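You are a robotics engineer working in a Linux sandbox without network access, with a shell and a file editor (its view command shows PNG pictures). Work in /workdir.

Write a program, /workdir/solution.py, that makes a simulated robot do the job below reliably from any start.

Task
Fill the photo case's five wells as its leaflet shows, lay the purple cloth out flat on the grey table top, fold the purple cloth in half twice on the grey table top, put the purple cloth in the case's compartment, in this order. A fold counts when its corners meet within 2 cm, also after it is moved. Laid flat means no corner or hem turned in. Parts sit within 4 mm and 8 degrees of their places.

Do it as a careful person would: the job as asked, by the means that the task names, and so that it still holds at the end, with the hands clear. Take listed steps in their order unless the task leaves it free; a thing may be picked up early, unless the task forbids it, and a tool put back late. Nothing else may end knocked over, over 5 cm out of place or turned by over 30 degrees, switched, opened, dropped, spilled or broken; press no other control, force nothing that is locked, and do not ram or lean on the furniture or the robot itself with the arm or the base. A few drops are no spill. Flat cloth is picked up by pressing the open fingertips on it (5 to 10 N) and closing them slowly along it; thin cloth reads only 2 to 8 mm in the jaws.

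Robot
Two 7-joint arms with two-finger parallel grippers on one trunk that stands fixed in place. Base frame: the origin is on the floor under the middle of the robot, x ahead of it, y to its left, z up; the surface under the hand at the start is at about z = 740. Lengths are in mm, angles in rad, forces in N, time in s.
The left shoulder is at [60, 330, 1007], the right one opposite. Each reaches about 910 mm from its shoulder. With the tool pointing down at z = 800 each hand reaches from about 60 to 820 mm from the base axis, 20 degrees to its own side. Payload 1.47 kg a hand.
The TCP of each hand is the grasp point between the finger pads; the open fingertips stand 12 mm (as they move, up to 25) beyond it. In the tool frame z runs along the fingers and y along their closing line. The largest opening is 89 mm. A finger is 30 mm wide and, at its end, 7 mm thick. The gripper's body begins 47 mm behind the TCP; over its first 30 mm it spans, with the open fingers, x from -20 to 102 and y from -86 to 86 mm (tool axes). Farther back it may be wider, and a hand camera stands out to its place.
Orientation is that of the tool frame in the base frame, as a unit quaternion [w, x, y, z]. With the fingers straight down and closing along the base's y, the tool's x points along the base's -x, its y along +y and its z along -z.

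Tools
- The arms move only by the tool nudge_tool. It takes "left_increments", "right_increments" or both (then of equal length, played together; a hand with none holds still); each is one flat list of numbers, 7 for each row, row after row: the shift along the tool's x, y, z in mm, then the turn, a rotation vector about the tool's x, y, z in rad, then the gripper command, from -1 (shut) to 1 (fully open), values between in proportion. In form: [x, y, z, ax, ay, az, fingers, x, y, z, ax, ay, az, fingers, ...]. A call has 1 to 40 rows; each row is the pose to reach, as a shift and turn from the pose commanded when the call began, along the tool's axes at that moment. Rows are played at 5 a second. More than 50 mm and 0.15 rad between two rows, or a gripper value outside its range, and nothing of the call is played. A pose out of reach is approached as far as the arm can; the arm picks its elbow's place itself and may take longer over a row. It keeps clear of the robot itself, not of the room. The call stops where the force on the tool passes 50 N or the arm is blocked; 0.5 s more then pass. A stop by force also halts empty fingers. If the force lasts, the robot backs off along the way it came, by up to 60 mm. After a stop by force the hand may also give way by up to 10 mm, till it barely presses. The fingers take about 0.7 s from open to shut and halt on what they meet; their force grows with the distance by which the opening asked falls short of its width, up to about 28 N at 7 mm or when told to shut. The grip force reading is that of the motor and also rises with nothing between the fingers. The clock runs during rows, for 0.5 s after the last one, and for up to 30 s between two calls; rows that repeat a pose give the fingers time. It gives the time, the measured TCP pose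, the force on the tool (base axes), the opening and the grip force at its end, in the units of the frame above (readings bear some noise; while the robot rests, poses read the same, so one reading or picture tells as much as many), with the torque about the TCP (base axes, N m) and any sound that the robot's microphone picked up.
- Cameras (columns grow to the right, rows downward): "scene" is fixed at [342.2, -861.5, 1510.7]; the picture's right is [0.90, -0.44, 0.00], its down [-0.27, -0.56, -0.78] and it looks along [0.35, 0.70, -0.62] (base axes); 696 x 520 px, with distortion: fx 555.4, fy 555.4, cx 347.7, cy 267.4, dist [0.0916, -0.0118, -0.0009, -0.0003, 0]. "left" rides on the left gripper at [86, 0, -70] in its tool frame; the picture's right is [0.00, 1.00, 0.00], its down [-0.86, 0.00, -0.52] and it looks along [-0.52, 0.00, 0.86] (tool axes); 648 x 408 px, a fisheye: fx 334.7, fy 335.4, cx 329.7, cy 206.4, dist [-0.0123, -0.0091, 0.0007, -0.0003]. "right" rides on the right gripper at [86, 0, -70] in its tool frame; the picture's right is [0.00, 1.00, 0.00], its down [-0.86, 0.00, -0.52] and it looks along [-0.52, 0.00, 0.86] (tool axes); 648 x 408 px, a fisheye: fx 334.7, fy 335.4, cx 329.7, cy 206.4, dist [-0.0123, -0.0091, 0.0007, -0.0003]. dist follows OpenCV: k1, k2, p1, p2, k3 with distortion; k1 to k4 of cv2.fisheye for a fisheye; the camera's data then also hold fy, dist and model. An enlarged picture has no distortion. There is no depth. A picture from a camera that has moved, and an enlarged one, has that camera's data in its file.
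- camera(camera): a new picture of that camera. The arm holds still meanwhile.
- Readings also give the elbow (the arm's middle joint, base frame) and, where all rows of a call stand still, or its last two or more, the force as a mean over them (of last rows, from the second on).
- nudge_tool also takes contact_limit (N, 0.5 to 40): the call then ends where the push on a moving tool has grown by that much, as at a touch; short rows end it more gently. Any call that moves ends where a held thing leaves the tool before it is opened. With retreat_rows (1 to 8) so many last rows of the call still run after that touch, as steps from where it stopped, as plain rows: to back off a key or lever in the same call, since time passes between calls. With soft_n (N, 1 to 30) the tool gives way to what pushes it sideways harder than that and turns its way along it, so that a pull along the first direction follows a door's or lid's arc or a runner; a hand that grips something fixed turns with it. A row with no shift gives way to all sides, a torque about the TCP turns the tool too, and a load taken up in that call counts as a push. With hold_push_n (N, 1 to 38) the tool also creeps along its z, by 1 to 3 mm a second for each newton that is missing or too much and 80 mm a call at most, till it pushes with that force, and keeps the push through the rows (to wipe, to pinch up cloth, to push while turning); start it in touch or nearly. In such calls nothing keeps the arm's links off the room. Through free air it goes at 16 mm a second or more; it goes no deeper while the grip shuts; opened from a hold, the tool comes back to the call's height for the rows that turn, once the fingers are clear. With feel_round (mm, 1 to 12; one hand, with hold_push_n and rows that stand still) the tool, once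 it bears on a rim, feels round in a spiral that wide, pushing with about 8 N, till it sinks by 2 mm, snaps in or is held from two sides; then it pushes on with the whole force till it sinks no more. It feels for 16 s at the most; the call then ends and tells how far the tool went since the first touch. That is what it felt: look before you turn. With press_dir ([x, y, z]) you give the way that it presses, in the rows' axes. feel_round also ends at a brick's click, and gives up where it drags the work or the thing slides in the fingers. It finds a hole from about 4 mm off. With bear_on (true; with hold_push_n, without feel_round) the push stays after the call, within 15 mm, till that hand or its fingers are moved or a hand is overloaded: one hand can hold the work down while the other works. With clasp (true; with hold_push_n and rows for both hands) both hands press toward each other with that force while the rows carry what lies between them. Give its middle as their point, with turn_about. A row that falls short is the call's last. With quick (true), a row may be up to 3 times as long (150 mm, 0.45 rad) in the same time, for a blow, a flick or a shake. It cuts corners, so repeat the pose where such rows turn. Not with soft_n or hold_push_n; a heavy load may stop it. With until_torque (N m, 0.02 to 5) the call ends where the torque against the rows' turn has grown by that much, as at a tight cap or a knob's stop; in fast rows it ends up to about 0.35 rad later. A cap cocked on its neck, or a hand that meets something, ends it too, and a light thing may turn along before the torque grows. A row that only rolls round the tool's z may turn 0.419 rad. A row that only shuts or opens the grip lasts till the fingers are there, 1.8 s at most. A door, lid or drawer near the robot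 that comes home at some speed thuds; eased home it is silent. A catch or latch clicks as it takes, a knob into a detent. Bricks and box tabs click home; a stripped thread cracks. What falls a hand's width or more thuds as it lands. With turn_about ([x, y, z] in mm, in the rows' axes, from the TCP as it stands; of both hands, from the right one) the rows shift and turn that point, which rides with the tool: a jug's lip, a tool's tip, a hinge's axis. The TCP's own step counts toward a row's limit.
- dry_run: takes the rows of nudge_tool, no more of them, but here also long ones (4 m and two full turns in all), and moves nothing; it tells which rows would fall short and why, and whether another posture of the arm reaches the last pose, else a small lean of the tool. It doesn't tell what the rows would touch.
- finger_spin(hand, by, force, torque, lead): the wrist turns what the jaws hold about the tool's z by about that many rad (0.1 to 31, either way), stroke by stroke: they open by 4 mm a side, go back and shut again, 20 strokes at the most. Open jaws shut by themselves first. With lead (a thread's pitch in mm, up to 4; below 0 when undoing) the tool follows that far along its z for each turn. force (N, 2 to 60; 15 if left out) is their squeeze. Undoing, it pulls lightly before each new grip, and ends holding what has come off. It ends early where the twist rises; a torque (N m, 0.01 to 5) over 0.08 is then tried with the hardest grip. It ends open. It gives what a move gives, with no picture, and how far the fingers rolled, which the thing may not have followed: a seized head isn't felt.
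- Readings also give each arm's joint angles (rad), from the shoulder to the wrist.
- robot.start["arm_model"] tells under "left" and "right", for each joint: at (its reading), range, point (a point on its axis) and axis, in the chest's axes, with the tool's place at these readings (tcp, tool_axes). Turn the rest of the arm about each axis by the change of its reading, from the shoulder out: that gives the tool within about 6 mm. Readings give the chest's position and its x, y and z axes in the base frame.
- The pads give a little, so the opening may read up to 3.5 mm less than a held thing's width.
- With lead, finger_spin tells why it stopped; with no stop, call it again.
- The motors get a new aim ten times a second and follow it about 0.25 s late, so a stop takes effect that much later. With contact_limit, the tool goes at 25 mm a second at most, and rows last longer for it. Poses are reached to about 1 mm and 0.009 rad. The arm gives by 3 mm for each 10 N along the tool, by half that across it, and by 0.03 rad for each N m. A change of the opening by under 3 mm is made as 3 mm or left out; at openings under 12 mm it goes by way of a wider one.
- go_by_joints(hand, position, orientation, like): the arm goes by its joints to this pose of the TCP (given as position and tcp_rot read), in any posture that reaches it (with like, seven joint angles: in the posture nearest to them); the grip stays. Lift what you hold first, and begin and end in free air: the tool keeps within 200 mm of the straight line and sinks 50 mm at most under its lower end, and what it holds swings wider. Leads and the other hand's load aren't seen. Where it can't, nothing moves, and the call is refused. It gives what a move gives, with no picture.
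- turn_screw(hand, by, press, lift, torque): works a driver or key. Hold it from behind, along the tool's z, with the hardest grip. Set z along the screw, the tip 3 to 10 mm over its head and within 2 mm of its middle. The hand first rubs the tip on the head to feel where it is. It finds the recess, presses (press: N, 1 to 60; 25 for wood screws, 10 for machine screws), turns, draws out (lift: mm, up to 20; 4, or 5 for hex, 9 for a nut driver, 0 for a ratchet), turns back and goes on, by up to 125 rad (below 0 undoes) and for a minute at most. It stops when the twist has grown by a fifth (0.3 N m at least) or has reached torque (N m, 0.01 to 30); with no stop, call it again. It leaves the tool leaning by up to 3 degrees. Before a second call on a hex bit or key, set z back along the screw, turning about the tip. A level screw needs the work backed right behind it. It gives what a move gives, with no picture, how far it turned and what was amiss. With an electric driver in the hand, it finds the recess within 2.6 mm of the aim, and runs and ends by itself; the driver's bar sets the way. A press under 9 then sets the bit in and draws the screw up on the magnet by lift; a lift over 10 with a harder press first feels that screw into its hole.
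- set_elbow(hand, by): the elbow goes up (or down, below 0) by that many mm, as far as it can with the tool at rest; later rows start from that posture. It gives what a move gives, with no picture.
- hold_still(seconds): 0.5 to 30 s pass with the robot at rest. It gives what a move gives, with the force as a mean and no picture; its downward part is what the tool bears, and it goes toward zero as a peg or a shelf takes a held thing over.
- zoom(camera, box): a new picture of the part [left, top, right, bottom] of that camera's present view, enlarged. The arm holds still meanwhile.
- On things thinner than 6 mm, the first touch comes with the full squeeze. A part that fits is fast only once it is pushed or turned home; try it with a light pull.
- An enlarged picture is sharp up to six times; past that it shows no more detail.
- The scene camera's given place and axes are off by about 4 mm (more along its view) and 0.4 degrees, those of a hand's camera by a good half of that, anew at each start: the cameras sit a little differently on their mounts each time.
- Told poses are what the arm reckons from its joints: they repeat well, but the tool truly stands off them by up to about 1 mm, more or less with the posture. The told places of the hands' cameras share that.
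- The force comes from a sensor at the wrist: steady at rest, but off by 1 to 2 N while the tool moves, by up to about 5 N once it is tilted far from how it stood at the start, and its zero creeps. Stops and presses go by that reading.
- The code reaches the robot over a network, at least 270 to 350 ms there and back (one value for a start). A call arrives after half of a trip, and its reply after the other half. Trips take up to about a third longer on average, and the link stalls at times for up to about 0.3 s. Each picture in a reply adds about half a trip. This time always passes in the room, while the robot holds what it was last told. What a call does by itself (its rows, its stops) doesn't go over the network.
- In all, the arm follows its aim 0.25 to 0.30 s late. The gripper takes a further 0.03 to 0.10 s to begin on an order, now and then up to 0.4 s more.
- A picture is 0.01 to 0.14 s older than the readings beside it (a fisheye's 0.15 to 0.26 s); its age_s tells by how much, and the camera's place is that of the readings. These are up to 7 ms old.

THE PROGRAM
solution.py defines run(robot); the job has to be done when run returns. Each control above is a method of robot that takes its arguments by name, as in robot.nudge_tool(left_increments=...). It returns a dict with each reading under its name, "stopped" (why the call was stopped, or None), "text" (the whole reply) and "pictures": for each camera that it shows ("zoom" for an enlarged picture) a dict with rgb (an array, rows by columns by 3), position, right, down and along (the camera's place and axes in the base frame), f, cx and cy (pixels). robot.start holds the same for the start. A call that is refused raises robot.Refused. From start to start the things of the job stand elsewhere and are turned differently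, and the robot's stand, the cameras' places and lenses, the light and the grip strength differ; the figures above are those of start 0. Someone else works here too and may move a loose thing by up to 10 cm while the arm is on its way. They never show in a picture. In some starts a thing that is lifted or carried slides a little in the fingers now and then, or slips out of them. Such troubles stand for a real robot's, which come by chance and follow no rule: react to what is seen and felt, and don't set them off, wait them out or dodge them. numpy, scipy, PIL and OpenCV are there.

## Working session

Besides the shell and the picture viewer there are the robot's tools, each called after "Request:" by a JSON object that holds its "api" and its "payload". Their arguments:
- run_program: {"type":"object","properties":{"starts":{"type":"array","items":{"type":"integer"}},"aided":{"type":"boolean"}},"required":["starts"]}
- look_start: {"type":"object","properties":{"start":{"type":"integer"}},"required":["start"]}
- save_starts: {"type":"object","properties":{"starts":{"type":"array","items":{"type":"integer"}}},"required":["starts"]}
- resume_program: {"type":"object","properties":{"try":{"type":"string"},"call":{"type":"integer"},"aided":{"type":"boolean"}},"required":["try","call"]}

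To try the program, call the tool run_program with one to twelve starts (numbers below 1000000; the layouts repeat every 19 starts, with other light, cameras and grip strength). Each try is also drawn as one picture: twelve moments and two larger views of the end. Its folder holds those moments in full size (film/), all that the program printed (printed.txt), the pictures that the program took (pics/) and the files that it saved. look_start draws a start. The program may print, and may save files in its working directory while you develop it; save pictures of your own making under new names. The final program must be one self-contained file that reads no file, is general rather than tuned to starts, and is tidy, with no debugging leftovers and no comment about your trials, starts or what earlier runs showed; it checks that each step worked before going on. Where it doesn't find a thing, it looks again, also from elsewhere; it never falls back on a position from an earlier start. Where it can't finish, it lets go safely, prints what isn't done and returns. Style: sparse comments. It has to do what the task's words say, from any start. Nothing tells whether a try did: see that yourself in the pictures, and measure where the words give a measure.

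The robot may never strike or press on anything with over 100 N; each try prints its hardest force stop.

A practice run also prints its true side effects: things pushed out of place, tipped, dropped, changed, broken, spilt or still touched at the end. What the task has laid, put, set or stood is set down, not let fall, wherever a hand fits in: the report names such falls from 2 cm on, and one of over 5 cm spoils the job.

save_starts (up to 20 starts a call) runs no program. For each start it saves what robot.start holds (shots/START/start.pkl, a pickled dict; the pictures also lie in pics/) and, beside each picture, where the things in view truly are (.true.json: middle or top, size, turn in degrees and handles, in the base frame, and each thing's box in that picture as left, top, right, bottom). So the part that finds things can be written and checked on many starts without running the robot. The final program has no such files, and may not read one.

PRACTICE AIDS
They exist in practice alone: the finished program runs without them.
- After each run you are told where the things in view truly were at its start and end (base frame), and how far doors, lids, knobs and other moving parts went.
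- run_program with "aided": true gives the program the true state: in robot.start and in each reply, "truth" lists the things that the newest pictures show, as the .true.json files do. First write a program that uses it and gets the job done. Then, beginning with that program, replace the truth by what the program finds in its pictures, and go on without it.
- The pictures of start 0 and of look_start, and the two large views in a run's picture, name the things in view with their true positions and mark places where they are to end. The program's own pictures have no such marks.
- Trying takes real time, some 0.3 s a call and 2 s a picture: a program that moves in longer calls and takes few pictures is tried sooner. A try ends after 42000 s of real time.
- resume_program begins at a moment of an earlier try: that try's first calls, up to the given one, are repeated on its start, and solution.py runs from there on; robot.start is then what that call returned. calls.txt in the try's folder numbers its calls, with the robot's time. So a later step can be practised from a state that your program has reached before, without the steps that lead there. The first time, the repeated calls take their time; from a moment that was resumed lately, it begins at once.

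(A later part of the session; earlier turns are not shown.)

```bash
cd /workdir && cat src/cloth.py 2>/dev/null || ls src
```

```text
# ---------------------------------------------------------------- handling the cloth

PINCH_FORCE = 8.0
THICK_RIDGE = 3.0
TWO_LAYERS = 2.55
SLANT = 40
STAND_FRONT = 163.0
SURVEY_PITCH = 26
STROKED_DIAGONAL = 495.0
LOOP_PULL = 18.0
LOOP_STAGES = [(0, 0, 56, 8), (60, 0, 30, 8), (32, LOOP_PULL, 22, 12)]


def holds_cloth(hand):
    return 0.6 < hand.width < 22


def above(route, height, opening=None):
    return {hand: [(poses[0][0] + height * UP, poses[0][1], opening)] for hand, poses in route.items()}


def anywhere(centres, _):
    return excess(np.linalg.norm(centres - [480, 150], axis=-1), 150)


class Folder:
    def __init__(self, robot, room):
        self.robot, self.room, self.planner = robot, room, Planner(robot, room)
        self.chance = np.random.default_rng(0)
        self.ahead = 0.0
        self.last_held, self.curls, self.crease_insets = [], [], cycle((10, 20, 14))
        self.doubled = self.low_nose = self.rumpled = False
        self.tidyings, self.fussy = 0, True

    # ---- looking

    def survey(self, z=TABLE_Z + 2, yaw=180, lean=0):
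        robot, room = self.robot, self.room
        for _ in range(5):
            hand, aim = robot.left if room.cloth[1] > 0 else robot.right, at(room.cloth, TABLE_Z)
            robot.rearrange({hand: (*hand.vantage(aim, 500, yaw, lean - SURVEY_PITCH, SURVEY_PITCH), MAX_OPENING)})
            wide = robot.look(hand)
            heap = find_heap([wide], room.table)
            if heap is None:
                room.survey()
                continue
            room.cloth = (heap.min(0) + heap.max(0)) / 2
            if norm(room.cloth - aim[:2]) < 80:
                radius = np.abs(at(heap - room.cloth, 0) @ wide.axes[:, :2]).max() + 35
                shape = Silhouette(robot.zoom(hand, at(room.cloth, TABLE_Z), radius), room.cloth, z)
                if shape.share < 0.03:
                    continue
                say("survey", shape.centre, shape.share * 100, [(t.corner.round().tolist(), round(t.flaw, 1)) for t in shape.tips], [round(length_of(e)) for e in shape.edges])
                Spy.me.cloth()
                room.check_case(wide)
                return shape
        raise GiveUp("the cloth was not found")

    def calibrate(self, shape):
        """Learn how the left camera sits, from a second picture of the flat cloth with the hand turned round."""
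        hand, first = self.robot.left, shape.view
        other = self.survey(yaw=20)
        slides = turn([0, 1, 0], -SURVEY_PITCH)[:, :2]
        shift = slides @ np.linalg.lstsq(((first.tool[1] - other.view.tool[1]) @ slides)[:2], other.centre - shape.centre, rcond=None)[0]
        say("  left mount", shift)
        if norm(shift) < 9:
            hand.mount[:3] += shift
            other.view.remount(hand.mount)
        return Silhouette(other.view, other.centre, other.z)

    # ---- moving

    def approach(self, goals, shape):
        """Bring the hands over the cloth; with a shape, True only if it still lies so."""
        robot, first = self.robot, next(iter(goals))
        for hand in goals:
            robot.untangle(hand)
        return robot.rearrange(goals) and (shape is None or shape.matches(robot.look(first), first.pos))

    def touch(self, grasp, route, shape, hands=None):
        """Set the fingertips, or only those of some hands, on the cloth at the route's start."""
        if self.approach({hand: path[0] for hand, path in above(route, HOVER, grasp.opening).items()}, shape):
            if self.lower({hand: route[hand] for hand in hands or route}):
                return True
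            self.release(grasp.hands, grasp.opening)
        return False

    def lower(self, route):
        self.robot.follow(above(route, -2), speed=25, settle=0, contact_limit=5)
        return all(hand.pos[2] < poses[0][0][2] + 18 for hand, poses in route.items())

    def gather(self, hands, opening):
        """Press the open fingertips on the cloth and close them along it."""
        for _ in range(3):
            openings = [opening] * 3 + [*np.arange(opening - 8, 14, -8), 0, 0]
            if self.robot.play({hand: [(hand.pos, hand.rot, width) for width in openings] for hand in hands}, hold_push_n=PINCH_FORCE):
                return
            opening = min(hand.width for hand in hands)

    def pinch(self, grasp, route, shape=None):
        """Pinch the cloth up and try the hold."""
        if self.touch(grasp, route, shape):
            self.gather(route, grasp.opening)
            say("  pinched", [hand.width for hand in route])
            Spy.me.cloth()
            if all(map(holds_cloth, route)) and self.robot.follow(above(route, 18), speed=90) and all(map(holds_cloth, route)):
                say("  lifted", [hand.width for hand in route])
                return True
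            self.unpinch(route, grasp.opening)
        return False

    def clamp(self, hand, tip, opening):
        """Shut the fingers without pressing, their tips staying at that height."""
        self.robot.play({hand: [(tip - tip_length(max(width, 16)) * hand.rot[:, 2], hand.rot, width)
                                for width in [*np.arange(opening - 12, 18, -12), 16, 0, 0]]})

    def pinch_doubled(self, grasp, route, shape):
        """Raise the crease and draw it outward: both layers then rise in a loop between the open fingers at the other edge."""
        robot, (edge, crease), (tip, _, _) = self.robot, grasp.hands, grasp.start[0]
        if not self.touch(grasp, route, shape, [crease]):
            return False
        self.gather([crease], grasp.opening)
        say("  crease", crease.width)
        self.rumpled = True
        if holds_cloth(crease) and crease.width > TWO_LAYERS:
            outward, fingers, start = unit(at(grasp.start[1][0] - tip, 0)), edge.rot[:, 2], crease.pos
            tip = route[edge][0][0] + tip_length(grasp.opening) * fingers
            for lift, pull, opening, height in LOOP_STAGES:
                robot.follow({crease: [(start + lift * UP + pull * outward, None, None)],
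                              edge: [(tip + height * UP + pull * outward - tip_length(opening) * fingers, None, opening)]}, speed=60, settle=0)
                say("  LOOP", lift and robot.zoom(edge, tip + 26 * UP + pull * outward, 75) and Spy.me.n)
            self.clamp(edge, tip + height * UP + pull * outward, opening)
            say("  pinched", [hand.width for hand in route], robot.zoom(edge, tip + 26 * UP + pull * outward, 75) and Spy.me.n)
            if all(map(holds_cloth, route)) and edge.width > TWO_LAYERS:
                self.rumpled, self.tidyings = False, 0
                return True
            self.release([edge], 40)
        self.unpinch({crease: route[crease]}, grasp.opening, True)
        return False

    def unpinch(self, route, opening, smooth=False):
        self.robot.follow(above(route, 3), speed=25, settle=0, contact_limit=5)
        if smooth:
            self.robot.play({hand: [(hand.pos, hand.rot, width) for width in opening * ramp(np.arange(10), 3, 8)] for hand in route},
                            hold_push_n=PINCH_FORCE)
        self.release(list(route), opening)

    def scoop(self, grasp, route, shape):
        """Slip the lower of the slanted fingers under the raised crease and shut the upper one on it."""
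        robot = self.robot

        def poses(lead, back=0):
            return {hand: [(position + (grasp.opening - 4) / 2 * upper_side(rot) + at(lead * heading(grasp.ahead), 0) - back * rot[:, 2],
                            rot, grasp.opening)] for hand, ((position, rot, _), *_) in route.items()}

        if self.approach({hand: path[0] for hand, path in poses(16, HOVER).items()}, shape):
            robot.follow(poses(16, -4), speed=25, settle=0, contact_limit=2)
            say("  scoop height", [hand.pos[2] - path[0][0][2] for hand, path in poses(16).items()])
            if all(hand.pos[2] < path[0][0][2] + 8 for hand, path in poses(16).items()):
                robot.follow({hand: [(at(path[0][0], hand.pos[2]), None, None)] for hand, path in poses(0).items()}, speed=25, settle=0)
                robot.grip(route, 16, rows=4, settle=0)
                robot.grip(route, 0, settle=2)
                say("  scooped", [hand.width for hand in route])
                if all(map(holds_cloth, route)):
                    return True
            self.release(grasp.hands, grasp.opening)
        return False

    def nip(self, grasp, route, shape):
        """Pin the cloth with one finger just behind its crease, and turn the crease up with the other."""
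        (hand, ((position, rot, _), *_)), = route.items()
        outward = at(heading(grasp.ahead), 0) / 2
        if self.touch(grasp, {hand: [(position + (grasp.opening - 4) * outward, rot, None)]}, shape):
            self.robot.play({hand: [(hand.pos - (grasp.opening - max(width, 4)) * outward, hand.rot, width)
                                    for width in [grasp.opening] * 4 + [*np.arange(grasp.opening - 6, 14, -6), 0, 0]]}, hold_push_n=4)
            say("  nipped", hand.width, self.robot.zoom(hand, hand.fingertips(), 60) and Spy.me.n)
            Spy.me.cloth()
            if holds_cloth(hand) and hand.width > TWO_LAYERS:
                return True
            self.release([hand], grasp.opening)
        return False

    def release(self, hands, opening):
        robot = self.robot
        robot.grip(hands, opening, rows=2, settle=0)
        robot.follow({hand: [(hand.pos - 25 * hand.rot[:, 2] + height * UP, None, None) for height in (0, HOVER - 25)]
                      for hand in hands}, speed=120, settle=0)
        for hand in hands:
            self.shed(hand)

    def shed(self, hand):
        """If the cloth clings to an open finger, rub it off on the table."""
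        robot = self.robot
        for force in (6, 9, 12):
            if not clings(robot.look(hand, bare=True), hand):
                return
            say("  snag", hand.side)
            robot.move(hand, rot=tool_axes(hand.yaw()), opening=14)
            robot.move(hand, at(hand.pos, TABLE_Z + 20), speed=25, contact_limit=4)
            robot.grip([hand], 75, rows=6, hold_push_n=force)
            robot.move(hand, hand.pos + 90 * UP, speed=120)

    def carry(self, route, first, last):
        arrived = self.robot.follow({hand: poses[first:last] for hand, poses in route.items()}, speed=150)
        say("  w", [hand.width for hand in route])
        Spy.me.cloth()
        return all(holds_cloth(hand) and (arrived or norm(hand.pos - poses[last - 1][0]) < 25) for hand, poses in route.items())

    def lay(self, route, first, opening):
        """Follow the route to its end on the table and let go."""
        if all(map(holds_cloth, route)) and self.carry(route, first, -1):
            self.robot.follow({hand: poses[-1:] for hand, poses in route.items()}, speed=25, contact_limit=6)
            self.last_held = [(hand.fingertips()[:2], hand.width > THICK_RIDGE) for hand in route]
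            self.release(list(route), opening)
        else:
            self.put_down()

    def way_down(self, hands, sheet, lure=anywhere):
        """A route that lays the cloth which those hands hold now, or None."""
        tips = [hand.fingertips() for hand in hands]
        line = bearing(tips[0] - tips[1]) if len(hands) == 2 else hands[0].yaw()
        grasps = []
        for ahead in [self.ahead] if len(hands) == 2 else line + np.arange(0, 360, 90):
            flips = [90 * round(wrap(hand.yaw() - ahead) / 90) for hand in hands]
            grasps.append((0, Grasp(ahead, 30, hands, [(tip, ahead) for tip in tips], flips)))

        def frames(grasp, end, goal):
            return sheet.carry(grasp, grasp.middle, grasp.ahead, end, goal, sheet.span - 8) + sheet.lay(grasp, end, goal)

        way = self.planner.best_way(grasps, sheet, lure, frames, holding=True)
        if way:
            self.room.cloth = way[1] - sheet.hang / 2 * heading(way[2])
        return way and way[3]

    def put_down(self):
        """Lay the cloth on the table with one hand, if any still holds it."""
        robot = self.robot
        hand, idle = sorted(robot.hands, key=holds_cloth, reverse=True)
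        robot.grip([idle] if holds_cloth(hand) else robot.hands, 50)
        lift = [(at(hand.pos, max(hand.pos[2], TABLE_Z + 200)), None, None)]
        robot.follow({hand: 2 * lift, idle: [(at(idle.pos, max(idle.pos[2], TABLE_Z + 200)), None, None), idle.rest()]})
        if holds_cloth(hand):
            route = self.way_down([hand], Sheet(0, 380, 0, 12))
            if route and self.carry(route, 0, -1):
                robot.follow({hand: route[hand][-1:]}, speed=25, contact_limit=6)
            elif holds_cloth(hand):
                robot.move(hand, at(hand.pos, TABLE_Z + 45), speed=25, contact_limit=4)
            self.last_held = []
            self.release([hand], 44)

    # ---- laying it flat

    def corner_spot(self, tip, side, inset):
        """Where to pinch a tip across the edge before it (0) or after it (1), and the direction to close in."""
        along = tip.sides[side]
        inward = left_of(along) * (1 if side else -1)
        reach = 30 if tip.notch else np.clip(8 + (inset + 25) / np.tan(np.radians(tip.angle + 0.1)), 20, 60)
        return tip.corner + reach * along + inset * inward, bearing(-inward)

    def hems(self, shape, inset):
        """Pairs of pinches (place, closing direction) that may hold one hem, each with a doubt that is near 0 for a whole, plain one."""
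        frills = np.maximum(shape.bends(6), 0)
        for pair in permutations(shape.tips, 2):
            first, second = pair
            length = norm(first.corner - second.corner)
            again = [thick for tip in pair for xy, thick in self.last_held if norm(tip.xy - xy) < 60]
            doubt = 0.3 * len(again) + 0.8 * sum(again) + 1.5 * (len(again) > 1 and shape.share < 0.9)
            shortness = (CLOTH_SIDE - 10 - length) / (55 - 30 * ramp(shape.share, 0.7, 0.85))
            spots = [self.corner_spot(first, 1, inset), self.corner_spot(second, 0, inset)]
            yield (doubt + max((length - CLOTH_SIDE - 8) / 10, shortness, 0) + 0.35 * (first.flaw + second.flaw)
                   + min(shape.bulge(*pair) / 12, 5) + 1.8 * sum(shape.roughness(xy) for xy, _ in spots)), spots
            if shape.share < 0.3 and not (first.notch or second.notch):
                # In a heap the folds make smooth outlines, and a gathered hem a frilly one.
                arc = shape.between(*pair)
                yield (doubt + 3.5 - frills[arc].mean() / 6 + abs(2 * len(arc) - 0.58 * CLOTH_SIDE) / 70 + (first.angle + second.angle) / 100
                       + shape.bulge(*pair) / 80), [(tip.inside, facing([first.xy, second.xy])) for tip in pair]

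    def spread(self, shape, whim, over, inset):
        """Take the two tips likeliest to be the ends of a hem, pull them taut and draw the cloth over the table, if `over` on its other face."""
        robot, grasps, sure = self.robot, [], set()
        for doubt, spots in self.hems(shape, inset):
< truncated lines 284-347 >
...e a doubled edge take its top layer alone."""
        best, stale, over = 0.0, 0, False
        for _ in range(rounds):
            best, stale = (shape.share, 0) if shape.share > best + 0.04 else (best, stale + 1)
            inset = 45 if self.doubled or stale == 2 and shape.share < 0.7 else 18
            whim = stale if shape.share < 0.85 else stale / 3
            if (stale >= 4 and shape.share < 0.7 or self.doubled and shape.share < 0.35
                    or not (self.spread(shape, whim, over, inset) or self.spread(shape, whim, not over, inset))):
                self.draw_out(shape)
                best = 0.0
            shape, self.doubled = self.survey(), False
            if self.is_flat(shape):
                return shape
            over = shape.share > 0.85 and stale % 9 == 8
        raise GiveUp("the cloth would not lie flat")

    def stroke(self, first, last, closings, opening, swing=0):
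        """The easiest grasp and route by which one hand goes from one point on the cloth to another, or None."""
        ways = [(*steered, grasp) for closing in closings for grasp in self.planner.grasps(closing, opening, [(first, closing)])
                if (steered := self.planner.steer(grasp, [grasp.start, grasp.frame(last, closing + swing, self.room.ground(last) - TABLE_Z)]))]
        return min(ways, key=lambda way: way[0])[:0:-1] if ways else None

    def stretch(self, shape, ends, length, inset, force):
        """Press on the cloth near two points of its outline and slide them that far apart; False if the arms cannot."""
        along = unit(ends[1] - ends[0])
        ways = [(*steered, grasp) for closing in (bearing(along), bearing(along) + 90)
                for grasp in self.planner.grasps(bearing(along) - 90, 20, [(ends[0] + inset * along, closing), (ends[1] - inset * along, closing)])
                if (steered := self.planner.steer(grasp, [grasp.start]))]
        if ways:
            _, route, grasp = min(ways, key=lambda way: way[0])
            if self.touch(grasp, route, shape):
                stroke = at(along, 0) * (length - length_of(ends)) / 2
                self.robot.play({hand: [(hand.pos + side * share * stroke, hand.rot, 20) for share in ramp(np.arange(10), 1, 8)]
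                                 for hand, side in zip(grasp.hands, grasp.sides)}, hold_push_n=force)
                Spy.me.cloth()
                self.release(grasp.hands, 20)
        return bool(ways)

    def square_up(self, shape):
        """Where the weave is askew, stroke the cloth outward along its shorter diagonal; True if that was tried."""
        short, long = sorted((shape.edges[::2, 0], shape.edges[1::2, 0]), key=length_of)
        say("  diagonals", length_of(short), length_of(long))
        return length_of(long) - length_of(short) > 7 and self.stretch(shape, short, STROKED_DIAGONAL, 45, PINCH_FORCE)

    def press_corners(self, shape):
        """Flatten the corners whose tips are on the table; an arched one would turn under in the fold."""
        for corner, height in self.curls:
            inward = unit(shape.centre - corner)
            way = height < 6 and self.stroke(corner + 2 * inward, corner + 18 * inward, bearing(inward) + np.array([0, 45, 90, 135]), 10)
            if way:
                (hand, (first, last)), = way[1].items()
                if self.approach({hand: (first[0] + HOVER * UP, first[1], 10)}, None):
                    self.lower({hand: [last]})
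                    say("  IRON", corner, height, hand.pos[2] - last[0][2], hand.force)
                    self.release([hand], 10)

    def smooth_strip(self, shape):
        self.rumpled = False
        return self.stretch(shape, [shape.edge_facing(self.ahead + side).mean(0) for side in (90, -90)], CLOTH_SIDE + 6, 32, 5)

    # ---- folding

    def turning(self, centres, ahead):
        """For each free wall's inward heading: the degrees that cloth at those places must turn on its way in."""
        way = self.room.compartment().centre - centres
        course = np.degrees(np.arctan2(way[..., 1], way[..., 0]))
        return {entry: np.abs(wrap(course - ahead)) + np.abs(wrap(entry - course))
                for entry in self.room.case.yaw + np.array([90, 180, 270])}

    def lure_strip(self, centres, goal):
        left, right = (np.linalg.norm(centres - hand.shoulder[:2], axis=-1) for hand in self.robot.hands)
        turning = np.min([list(self.turning(centres, goal + side).values()) for side in (90, -90)], axis=(0, 1))
        in_line = ramp(abs(wrap(2 * goal + 56)), 70, 30)
        return 2 * in_line + excess(right - 630, 70) + excess(340 - left, 40) + excess(turning, 120)

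    def lure_packet(self, centres, goal):
        right = np.linalg.norm(centres - self.robot.right.shoulder[:2], axis=-1)
        turning = np.min(list(self.turning(centres, goal).values()), axis=0)
        return excess(turning, 30) + excess(right - 600, 200) + excess(62 - self.room.case.gap(centres + 88 * heading(goal)), 8)

    def curl_cost(self, shape, ahead, scraped=True):
        """A curled corner stays raised on top; in the leading half it may turn under, unless the table's edge opens it."""
        return sum(excess(z - 8, 6 if scraped else 2) if (xy - shape.centre) @ heading(ahead) > 0 else excess(z - 6, 5)
                   for xy, z in self.curls)

    def least_curl(self, shape):
        self.curls = shape.curls(self.survey(yaw=270, lean=32))
        say("  curls", [(xy.round().tolist(), round(z, 1)) for xy, z in self.curls], [round(self.curl_cost(shape, facing(edge)), 1) for edge in shape.edges])
        return min(self.curl_cost(shape, facing(edge)) for edge in shape.edges)

    def middles(self, shape, insets):
        """Spots on the middles of opposite long edges, the edge that trailed last coming first."""
        pairs = [sorted(pair, key=lambda edge: edge.mean(0) @ heading(self.ahead)) for pair in zip(shape.edges[:2], shape.edges[2:])]
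        return [[shape.inside(edge, inset) for edge, inset in zip(pair, insets)] for pair in pairs if length_of(pair[0]) > 250]

    def abreast(self, spots, opening):
        return [grasp for ahead in bearing(spots[0] - spots[1]) + np.array([90, -90])
                for grasp in self.planner.grasps(ahead, opening, [(xy, ahead) for xy in spots])]

    def across_strip(self, spots):
        """Grasps on the open edge and the crease; the hand at the open edge has its camera on the outside."""
        grasps = [grasp for grasp in self.abreast(spots, 48) if heading(grasp.start[0][1]) @ (spots[1] - spots[0]) > 0]
        for grasp in grasps:
            grasp.staggers, grasp.pitch_play = [(HOVER, 0), (35, 0), (8, 30), (8, 60)], 6
        return grasps

    def halve(self, shape, grasps, sheet, lure, pinch, pull=0, fit=None):
        """Lift the cloth by two middles, so that its halves hang together, and lay it down; False if the arms cannot."""
        def frames(grasp, end, goal):
            middle, span = grasp.middle + pull * unit(grasp.start[1][0][:2] - grasp.middle), sheet.span - 2
            return [grasp.start, grasp.frame(middle, grasp.ahead, sheet.top, min(grasp.span, span)),
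                    *sheet.carry(grasp, middle, grasp.ahead, end, goal, span), *sheet.lay(grasp, end, goal)]

        def outlook(grasp, goal):
            return 2 * (self.curl_cost(shape, grasp.ahead, sheet.scraped(goal)) + sheet.scraped(goal))

        way = self.planner.best_way([(0, grasp) for grasp in grasps], sheet, lure, frames, fit=fit, outlook=outlook)
        if way and pinch(way[0], way[3], shape):
            _, end, self.ahead, route = way
            self.room.cloth, self.doubled, self.curls = end - sheet.hang / 2 * heading(self.ahead), True, []
            self.lay(route, 1, 32)
        return bool(way)

    def fold(self, shape):
        @cache
        def foldable(x, y, goal):
            return all(any(self.planner.steer(grasp, [grasp.start]) for grasp in self.across_strip([x, y] - np.outer([132, 12], heading(goal + error))))
                       for error in (-5, 5))

        grasps = [grasp for spots in self.middles(shape, (22, 22)) for grasp in self.abreast(spots, 46)]
        span = min([CLOTH_SIDE - 46] + [grasp.span for grasp in grasps])
        table = self.room.table
        sheet = Sheet(span, 157, 80, 12, SLANT, table if max(z for _, z in self.curls + [(None, 0)]) > 9 else None, tug=50)
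        sheet.margins = {0: min(32, (table.centre[0] - table.half[0] - STAND_FRONT) / 2 + 2)}
        return self.halve(shape, grasps, sheet, self.lure_strip, self.pinch, fit=foldable)

    def fold_again(self, shape):
        grasps = [grasp for spots in self.middles(shape, (24, next(self.crease_insets))) for grasp in self.across_strip(spots)]
        sheet = Sheet(min([150] + [grasp.span for grasp in grasps]), 150, 70, 12, SLANT, tug=100)
        return self.halve(shape, grasps, sheet, self.lure_packet, self.pinch_doubled, LOOP_PULL)

    def by_the_nose(self, shape, low):
        crease = shape.edge_facing(self.ahead)
        inset, slant = (21, 8) if low else (10, SLANT if self.room.case.gap(crease.mean(0)) > 90 else 32)
        return self.planner.grasps(facing(crease), 40, [(shape.inside(crease, inset), facing(crease))], slant)

    def take_nose(self, grasp, route, shape):
        if (self.nip if self.low_nose else self.scoop)(grasp, route, shape):
            return True
        self.low_nose = not self.low_nose
        return False

    def tidy(self, shape):
        """Draw the folded cloth up over the table's edge, which evens out its layers; False if the arms cannot."""
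        sheet = Sheet(0, 155, 90, 12, SLANT, self.room.table)

        def lure(centres, goal):
            return self.lure_packet(centres, goal) / 3 + 99 * (not sheet.scraped(goal))

        def frames(grasp, end, goal):
            return [grasp.start, grasp.frame(shape.centre, grasp.ahead, sheet.top),
                    *sheet.carry(grasp, shape.centre, grasp.ahead, end, goal, 0), *sheet.lay(grasp, end, goal)]

        grasps = self.by_the_nose(shape, self.low_nose)
        for grasp in grasps:
            grasp.pitch_play = 7
        way = self.planner.best_way([(0, grasp) for grasp in grasps], sheet, lure, frames)
        if way and self.take_nose(way[0], way[3], shape):
            _, end, self.ahead, route = way
            say("  tidy", self.ahead)
            self.room.cloth, self.tidyings = end - sheet.hang / 2 * heading(self.ahead), self.tidyings + 1
            self.lay(route, 1, 32)
        return bool(way)

    def is_strip(self, shape):
        return shape.is_oblong((150, 184), (315, 362), 15, 24) and not (self.fussy and shape.is_tucked())

    def is_packet(self, shape):
        return shape.is_oblong((145, 190), (145, 196), 12, 24)

    def is_neat(self, shape):
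        return shape.is_oblong((160, 183), (160, 183), 7, 10.5) and not shape.is_tucked()

    # ---- putting it in the case

    def ways_in(self, grasp, centre):
        """Frames that draw the folded cloth low over a wall of the compartment, or else lift it in, with their costs."""
        room = self.room
        goal, hanging = room.compartment().centre, Sheet(0, 150, 30, 22, SLANT)
        s = np.linspace(0.1, 1, 10)
        for entry, turning in self.turning(centre, grasp.ahead).items():
            # Dragged cloth follows like a trailer with its axle behind the middle.
            first, last = centre - 45 * heading(grasp.ahead), goal - 45 * heading(entry)
            pull = norm(last - first) / 3
            curve = BPoly(np.array([first, first + pull * heading(grasp.ahead), last - pull * heading(entry), last])[:, None], [0, 1])
            course = unit(curve(s, 1))
            track, tips = curve(s) + 45 * course, curve(s) + (41 + norm(grasp.middle - centre)) * course
            heights = np.minimum(np.interp(np.linalg.norm(tips - tips[-1], axis=1), (0, 60, 170), (22, 58, 70)), 15 + 220 * s)
            for righting in (0, 20, 32):
                yield (excess(turning, 45) + excess(80 - room.foam().gap(track).min(), 10) + righting / 20,
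                       [grasp.frame(xy, bearing(way), height, 0, slant)
                        for xy, way, height, slant in zip(tips, course, heights, SLANT - righting * s)])
            yield (9 + turning / 200, [grasp.frame(centre, grasp.ahead, 200),
                                       *hanging.carry(grasp, centre, grasp.ahead, tips[-1], entry, 0), *hanging.lay(grasp, tips[-1], entry)])

    def settle_in(self, shape):
        """Press on the folded cloth in the compartment and slide it square into the middle."""
        goal = self.room.compartment()
        swing = np.mean([wrap(4 * (goal.yaw - facing(edge))) / 4 for edge in shape.edges])
        spot = shape.centre + 25 * unit(goal.centre - shape.centre)
        end = goal.centre + (turn(UP, swing) @ at(spot - shape.centre, 0))[:2]
        way = self.stroke(spot, end, goal.yaw + np.array([0, 45, 90, 135]), 60, swing)
        say("  settle", end - spot, swing, bool(way))
        if way and self.touch(*way, None):
            hand = way[0].hands[0]
            self.robot.play({hand: [(hand.pos + share * at(end - spot, 0), turn(UP, share * swing) @ hand.rot, 60)
                                    for share in ramp(np.arange(14), 3, 12)]}, hold_push_n=6)
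            self.release([hand], 60)
        return bool(way)

    def stow(self, shape):
        room = self.room
        self.robot.rearrange({})
        room.look_for_case()
        if room.compartment().gap(shape.centre) < 0:
            return not self.is_inside(shape) and self.settle_in(shape)
        if self.tidyings < (1 if self.is_neat(shape) else 3) and self.tidy(shape):
            return True
        if self.fussy and not self.is_neat(shape):
            return False
        ways = []
        for grasp in self.by_the_nose(shape, self.low_nose):
            for cost, frames in self.ways_in(grasp, shape.centre):
                steered = self.planner.steer(grasp, [grasp.start] + frames)
                if steered:
                    ways.append((cost + steered[0] + 0.5 * (grasp.hands[0] is self.robot.left), grasp, steered[1]))
        if not ways:
            return False
        cost, grasp, route = min(ways, key=lambda way: way[0])
        say("  stow", cost, grasp.hands[0].side, round(grasp.ahead), [p[0].round().tolist() for p in route[grasp.hands[0]][::5]], [round(angle_between(p[1][:, 2], -UP)) for p in route[grasp.hands[0]]])
        if self.take_nose(grasp, route, shape):
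            room.cloth = room.compartment().centre
            self.lay(route, 1, 32)
        return True

    def is_inside(self, shape):
        say("  inside", self.room.compartment().gap(shape.outline).max())
        return self.room.compartment().gap(shape.outline).max() < 3

    def is_stowed(self, shape):
        self.robot.rearrange({})
        self.room.look_for_case()
        return self.is_inside(shape) and (self.is_neat if self.fussy else self.is_packet)(shape)
```

```bash
cd /workdir && sed -n 282,350p src/cloth.py; cat src/main.py
```

```text
        robot, grasps, sure = self.robot, [], set()
        for doubt, spots in self.hems(shape, inset):
            if norm(spots[0][0] - spots[1][0]) > 80 and min(shape.depth(xy) for xy, _ in spots) > 6:
                ways = self.planner.grasps(bearing(spots[1][0] - spots[0][0]) - 90 + 180 * over, 50,
                                           [(xy, closing + 180 * over) for xy, closing in spots])
                sure.update(ways if doubt < 1.0 and shape.share > 0.75 else [])
                cost = 3 * doubt + whim * self.chance.random()
                grasps += [(cost, grasp) for grasp in ways]
        sheet = Sheet(CLOTH_SIDE - 42, 328 - inset, 90, 18, SLANT if over else -SLANT, self.room.table)
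        faults = [bearing(xy - shape.centre) for xy in shape.edges[:, 0] if shape.share > 0.8 and shape.depth(xy) < -14]

        def lure(centres, goal):
            return anywhere(centres, goal) + 1.5 * (not sheet.scraped(goal))

        def outlook(grasp, goal):
            """The table's edge opens tucked corners that trail; others had best end on the near side, to trail next time."""
            return sum(3 + 3 * ramp(abs(wrap(fault + goal - grasp.ahead)), 110, 45) for fault in faults
                       if not (sheet.scraped(goal) and abs(wrap(fault - grasp.ahead)) > 90)) / max(len(faults), 1) ** 0.5

        def frames(grasp, end, goal):
            middle, span = grasp.middle + (60 if over else -60) * heading(grasp.ahead), grasp.span - 6
            return [grasp.start, grasp.frame(middle, grasp.ahead, 140, span),
                    *sheet.carry(grasp, middle, grasp.ahead, end, goal, span), *sheet.lay(grasp, end, goal)]

        way = self.planner.best_way(sorted(grasps, key=lambda item: item[0])[:120], sheet, lure, frames, outlook=outlook)
        if way is None:
            return False
        say("  neat", "OVER" if over else "same" if inset < 30 else "deep", way[2], [c for c, g in grasps if g is way[0]], min(c for c, g in grasps))
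        grasp, end, self.ahead, route = way
        if not self.pinch(grasp, route):
            return True
        self.room.cloth = end - sheet.hang / 2 * heading(self.ahead)
        if self.carry(route, 1, -4) and grasp not in sure:
            apart = at(heading(self.ahead + 90), 0) * (470 - grasp.span) / 2
            robot.follow({hand: [(hand.pos + side * apart, None, None)] for hand, side in zip(grasp.hands, grasp.sides)},
                         speed=20, settle=0, contact_limit=3)
            span = norm(robot.left.fingertips() - robot.right.fingertips()) - 4
            say("  span", span, [hand.width for hand in route])
            Spy.me.cloth()
            if all(map(holds_cloth, route)):
                better = self.way_down(grasp.hands, Sheet(span, sheet.hang - 65 * ramp(span - sheet.span, 40, 130), 90, 18, sheet.slant, sheet.table), lure)
                if better or span < sheet.span:
                    self.lay(better, 0, 50) if better else self.put_down()
                    return True
        self.lay(route, -4, 50)
        return True

    def draw_out(self, shape):
        """Take the cloth anywhere with one hand and lay it where there is room."""
        spots = lattice(shape.centre - 200, shape.centre + 200, 20).reshape(-1, 2)
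        for xy in self.chance.permutation(spots[shape.depth(spots) > 25]):
            ahead = self.chance.uniform(0, 360)
            for grasp in self.planner.grasps(ahead, 44, [(xy, ahead)]):
                steered = self.planner.steer(grasp, [grasp.start, grasp.frame(xy, ahead, 300)])
                if steered:
                    if self.pinch(grasp, steered[1]):
                        self.carry(steered[1], 1, 2)
                        self.put_down()
                    return
        raise GiveUp("the cloth cannot be reached")

    def is_flat(self, shape):
        return shape.share > 0.965 and shape.is_oblong((326, 350), (326, 350), 7, 11) and self.room.case.gap(shape.outline).min() > -3

    def flatten(self, shape, rounds=24):
        """Lay the cloth anew until it is flat. Pinches well inside a doubled edge take its top layer alone."""
        best, stale, over = 0.0, 0, False
        for _ in range(rounds):
            best, stale = (shape.share, 0) if shape.share > best + 0.04 else (best, stale + 1)


# ---------------------------------------------------------------- the job

STEPS = ["fill the wells", "lay the cloth flat", "fold the cloth", "fold the cloth again", "put the cloth in the compartment"]
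FUSSY_TRIES = (True, True, True, False, False)


class Job:
    def __init__(self, api):
        self.robot = Robot(api)
        self.room = Room(self.robot)
        self.packer, self.folder = Packer(self.robot, self.room), Folder(self.robot, self.room)
        self.done = 0

    def uncover_wells(self):
        robot, room = self.robot, self.room
        for yaw in (-70, -110, -70, -200, -290):
            robot.follow({robot.left: [robot.left.rest()]})
            if room.measure_wells(yaw):
                return
            if room.heap.gap(room.foam().outline()).min() < 0:
                self.folder.draw_out(self.folder.survey())
            robot.rearrange({})
            room.survey()
        raise GiveUp("the wells were not found")

    def lay_flat(self, shape):
        folder = self.folder
        if not folder.is_flat(shape):
            shape = folder.flatten(shape)
        for bearable in (2.6, 2.6, 4, 8, np.inf):
            if not self.robot.left.mount.any():
                shape = folder.calibrate(shape)
            if folder.square_up(shape):
                shape = folder.survey()
            if folder.is_flat(shape) and folder.least_curl(shape) < bearable:
                folder.press_corners(shape)
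                shape = folder.survey()
                if folder.is_flat(shape):
                    break
            shape = folder.flatten(shape)
        return shape

    def fold_and_stow(self, shape):
        """Go on from the flat cloth for as long as each step is seen to have worked, or to have changed nothing."""
        folder = self.folder
        looks = {2: folder.is_flat, 3: folder.is_strip, 4: folder.is_packet, 5: folder.is_stowed}
        steps = {2: folder.fold, 3: folder.fold_again, 4: folder.stow}
        self.done = 2
        for _ in range(16):
            say("PHASE", STEPS[self.done])
            if not steps[self.done](shape):
                break
            height = TABLE_Z + 4.5 * self.done - 4
            shape = folder.survey(height)
            if folder.rumpled and folder.smooth_strip(shape):
                shape = folder.survey(height - 4.5)
            if looks[self.done + 1](shape):
                self.done += 1
            elif not looks[self.done](shape):
                break
            if self.done == len(STEPS):
                return shape
        self.done = 1
        return shape

    def work(self):
        robot, packer, folder = self.robot, self.packer, self.folder
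        self.room.survey()
        self.uncover_wells()
        packer.fill(KINDS)
        self.done = 1
        say("PHASE", STEPS[self.done])
        packer.make_room()
        shape = folder.survey()
        for folder.fussy in FUSSY_TRIES:
            if self.done < len(STEPS):
                say("PHASE again")
                shape = self.fold_and_stow(self.lay_flat(shape))
        if self.done < len(STEPS):
            raise GiveUp("the cloth would not fold neatly")
        say("PHASE check")
        robot.rearrange({})
        packer.fill(packer.unseated(KINDS))

    def withdraw(self):
        """Set down whatever is still held and take the hands clear."""
        robot = self.robot
        if any(map(holds_cloth, robot.hands)):
            self.folder.put_down()
        for hand in robot.hands:
            if hand.width > hand.opening + 3:
                robot.move(hand, at(hand.pos, TABLE_Z + 25), speed=25, contact_limit=3)
                robot.grip([hand], hand.width + 14, rows=3)
                robot.move(hand, hand.pos + 100 * UP, speed=120)
        robot.rearrange({})


def run(robot):
    robot = Spy(robot)  # dev
    job = Job(robot)
    try:
        job.work()
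        print("Done: the wells are filled and the cloth lies folded in the compartment.")
    except (GiveUp, robot.Refused) as trouble:
        print(f"Stopped: {trouble}. Not done: {', '.join(STEPS[job.done:] or STEPS[:1])}.")
        say("STOPPED", trouble)
    except Exception:  # dev
        say(__import__("traceback").format_exc())
    with suppress(GiveUp, robot.Refused):
        job.withdraw()
    say("END", job.done, Spy.me.state["t"])
```

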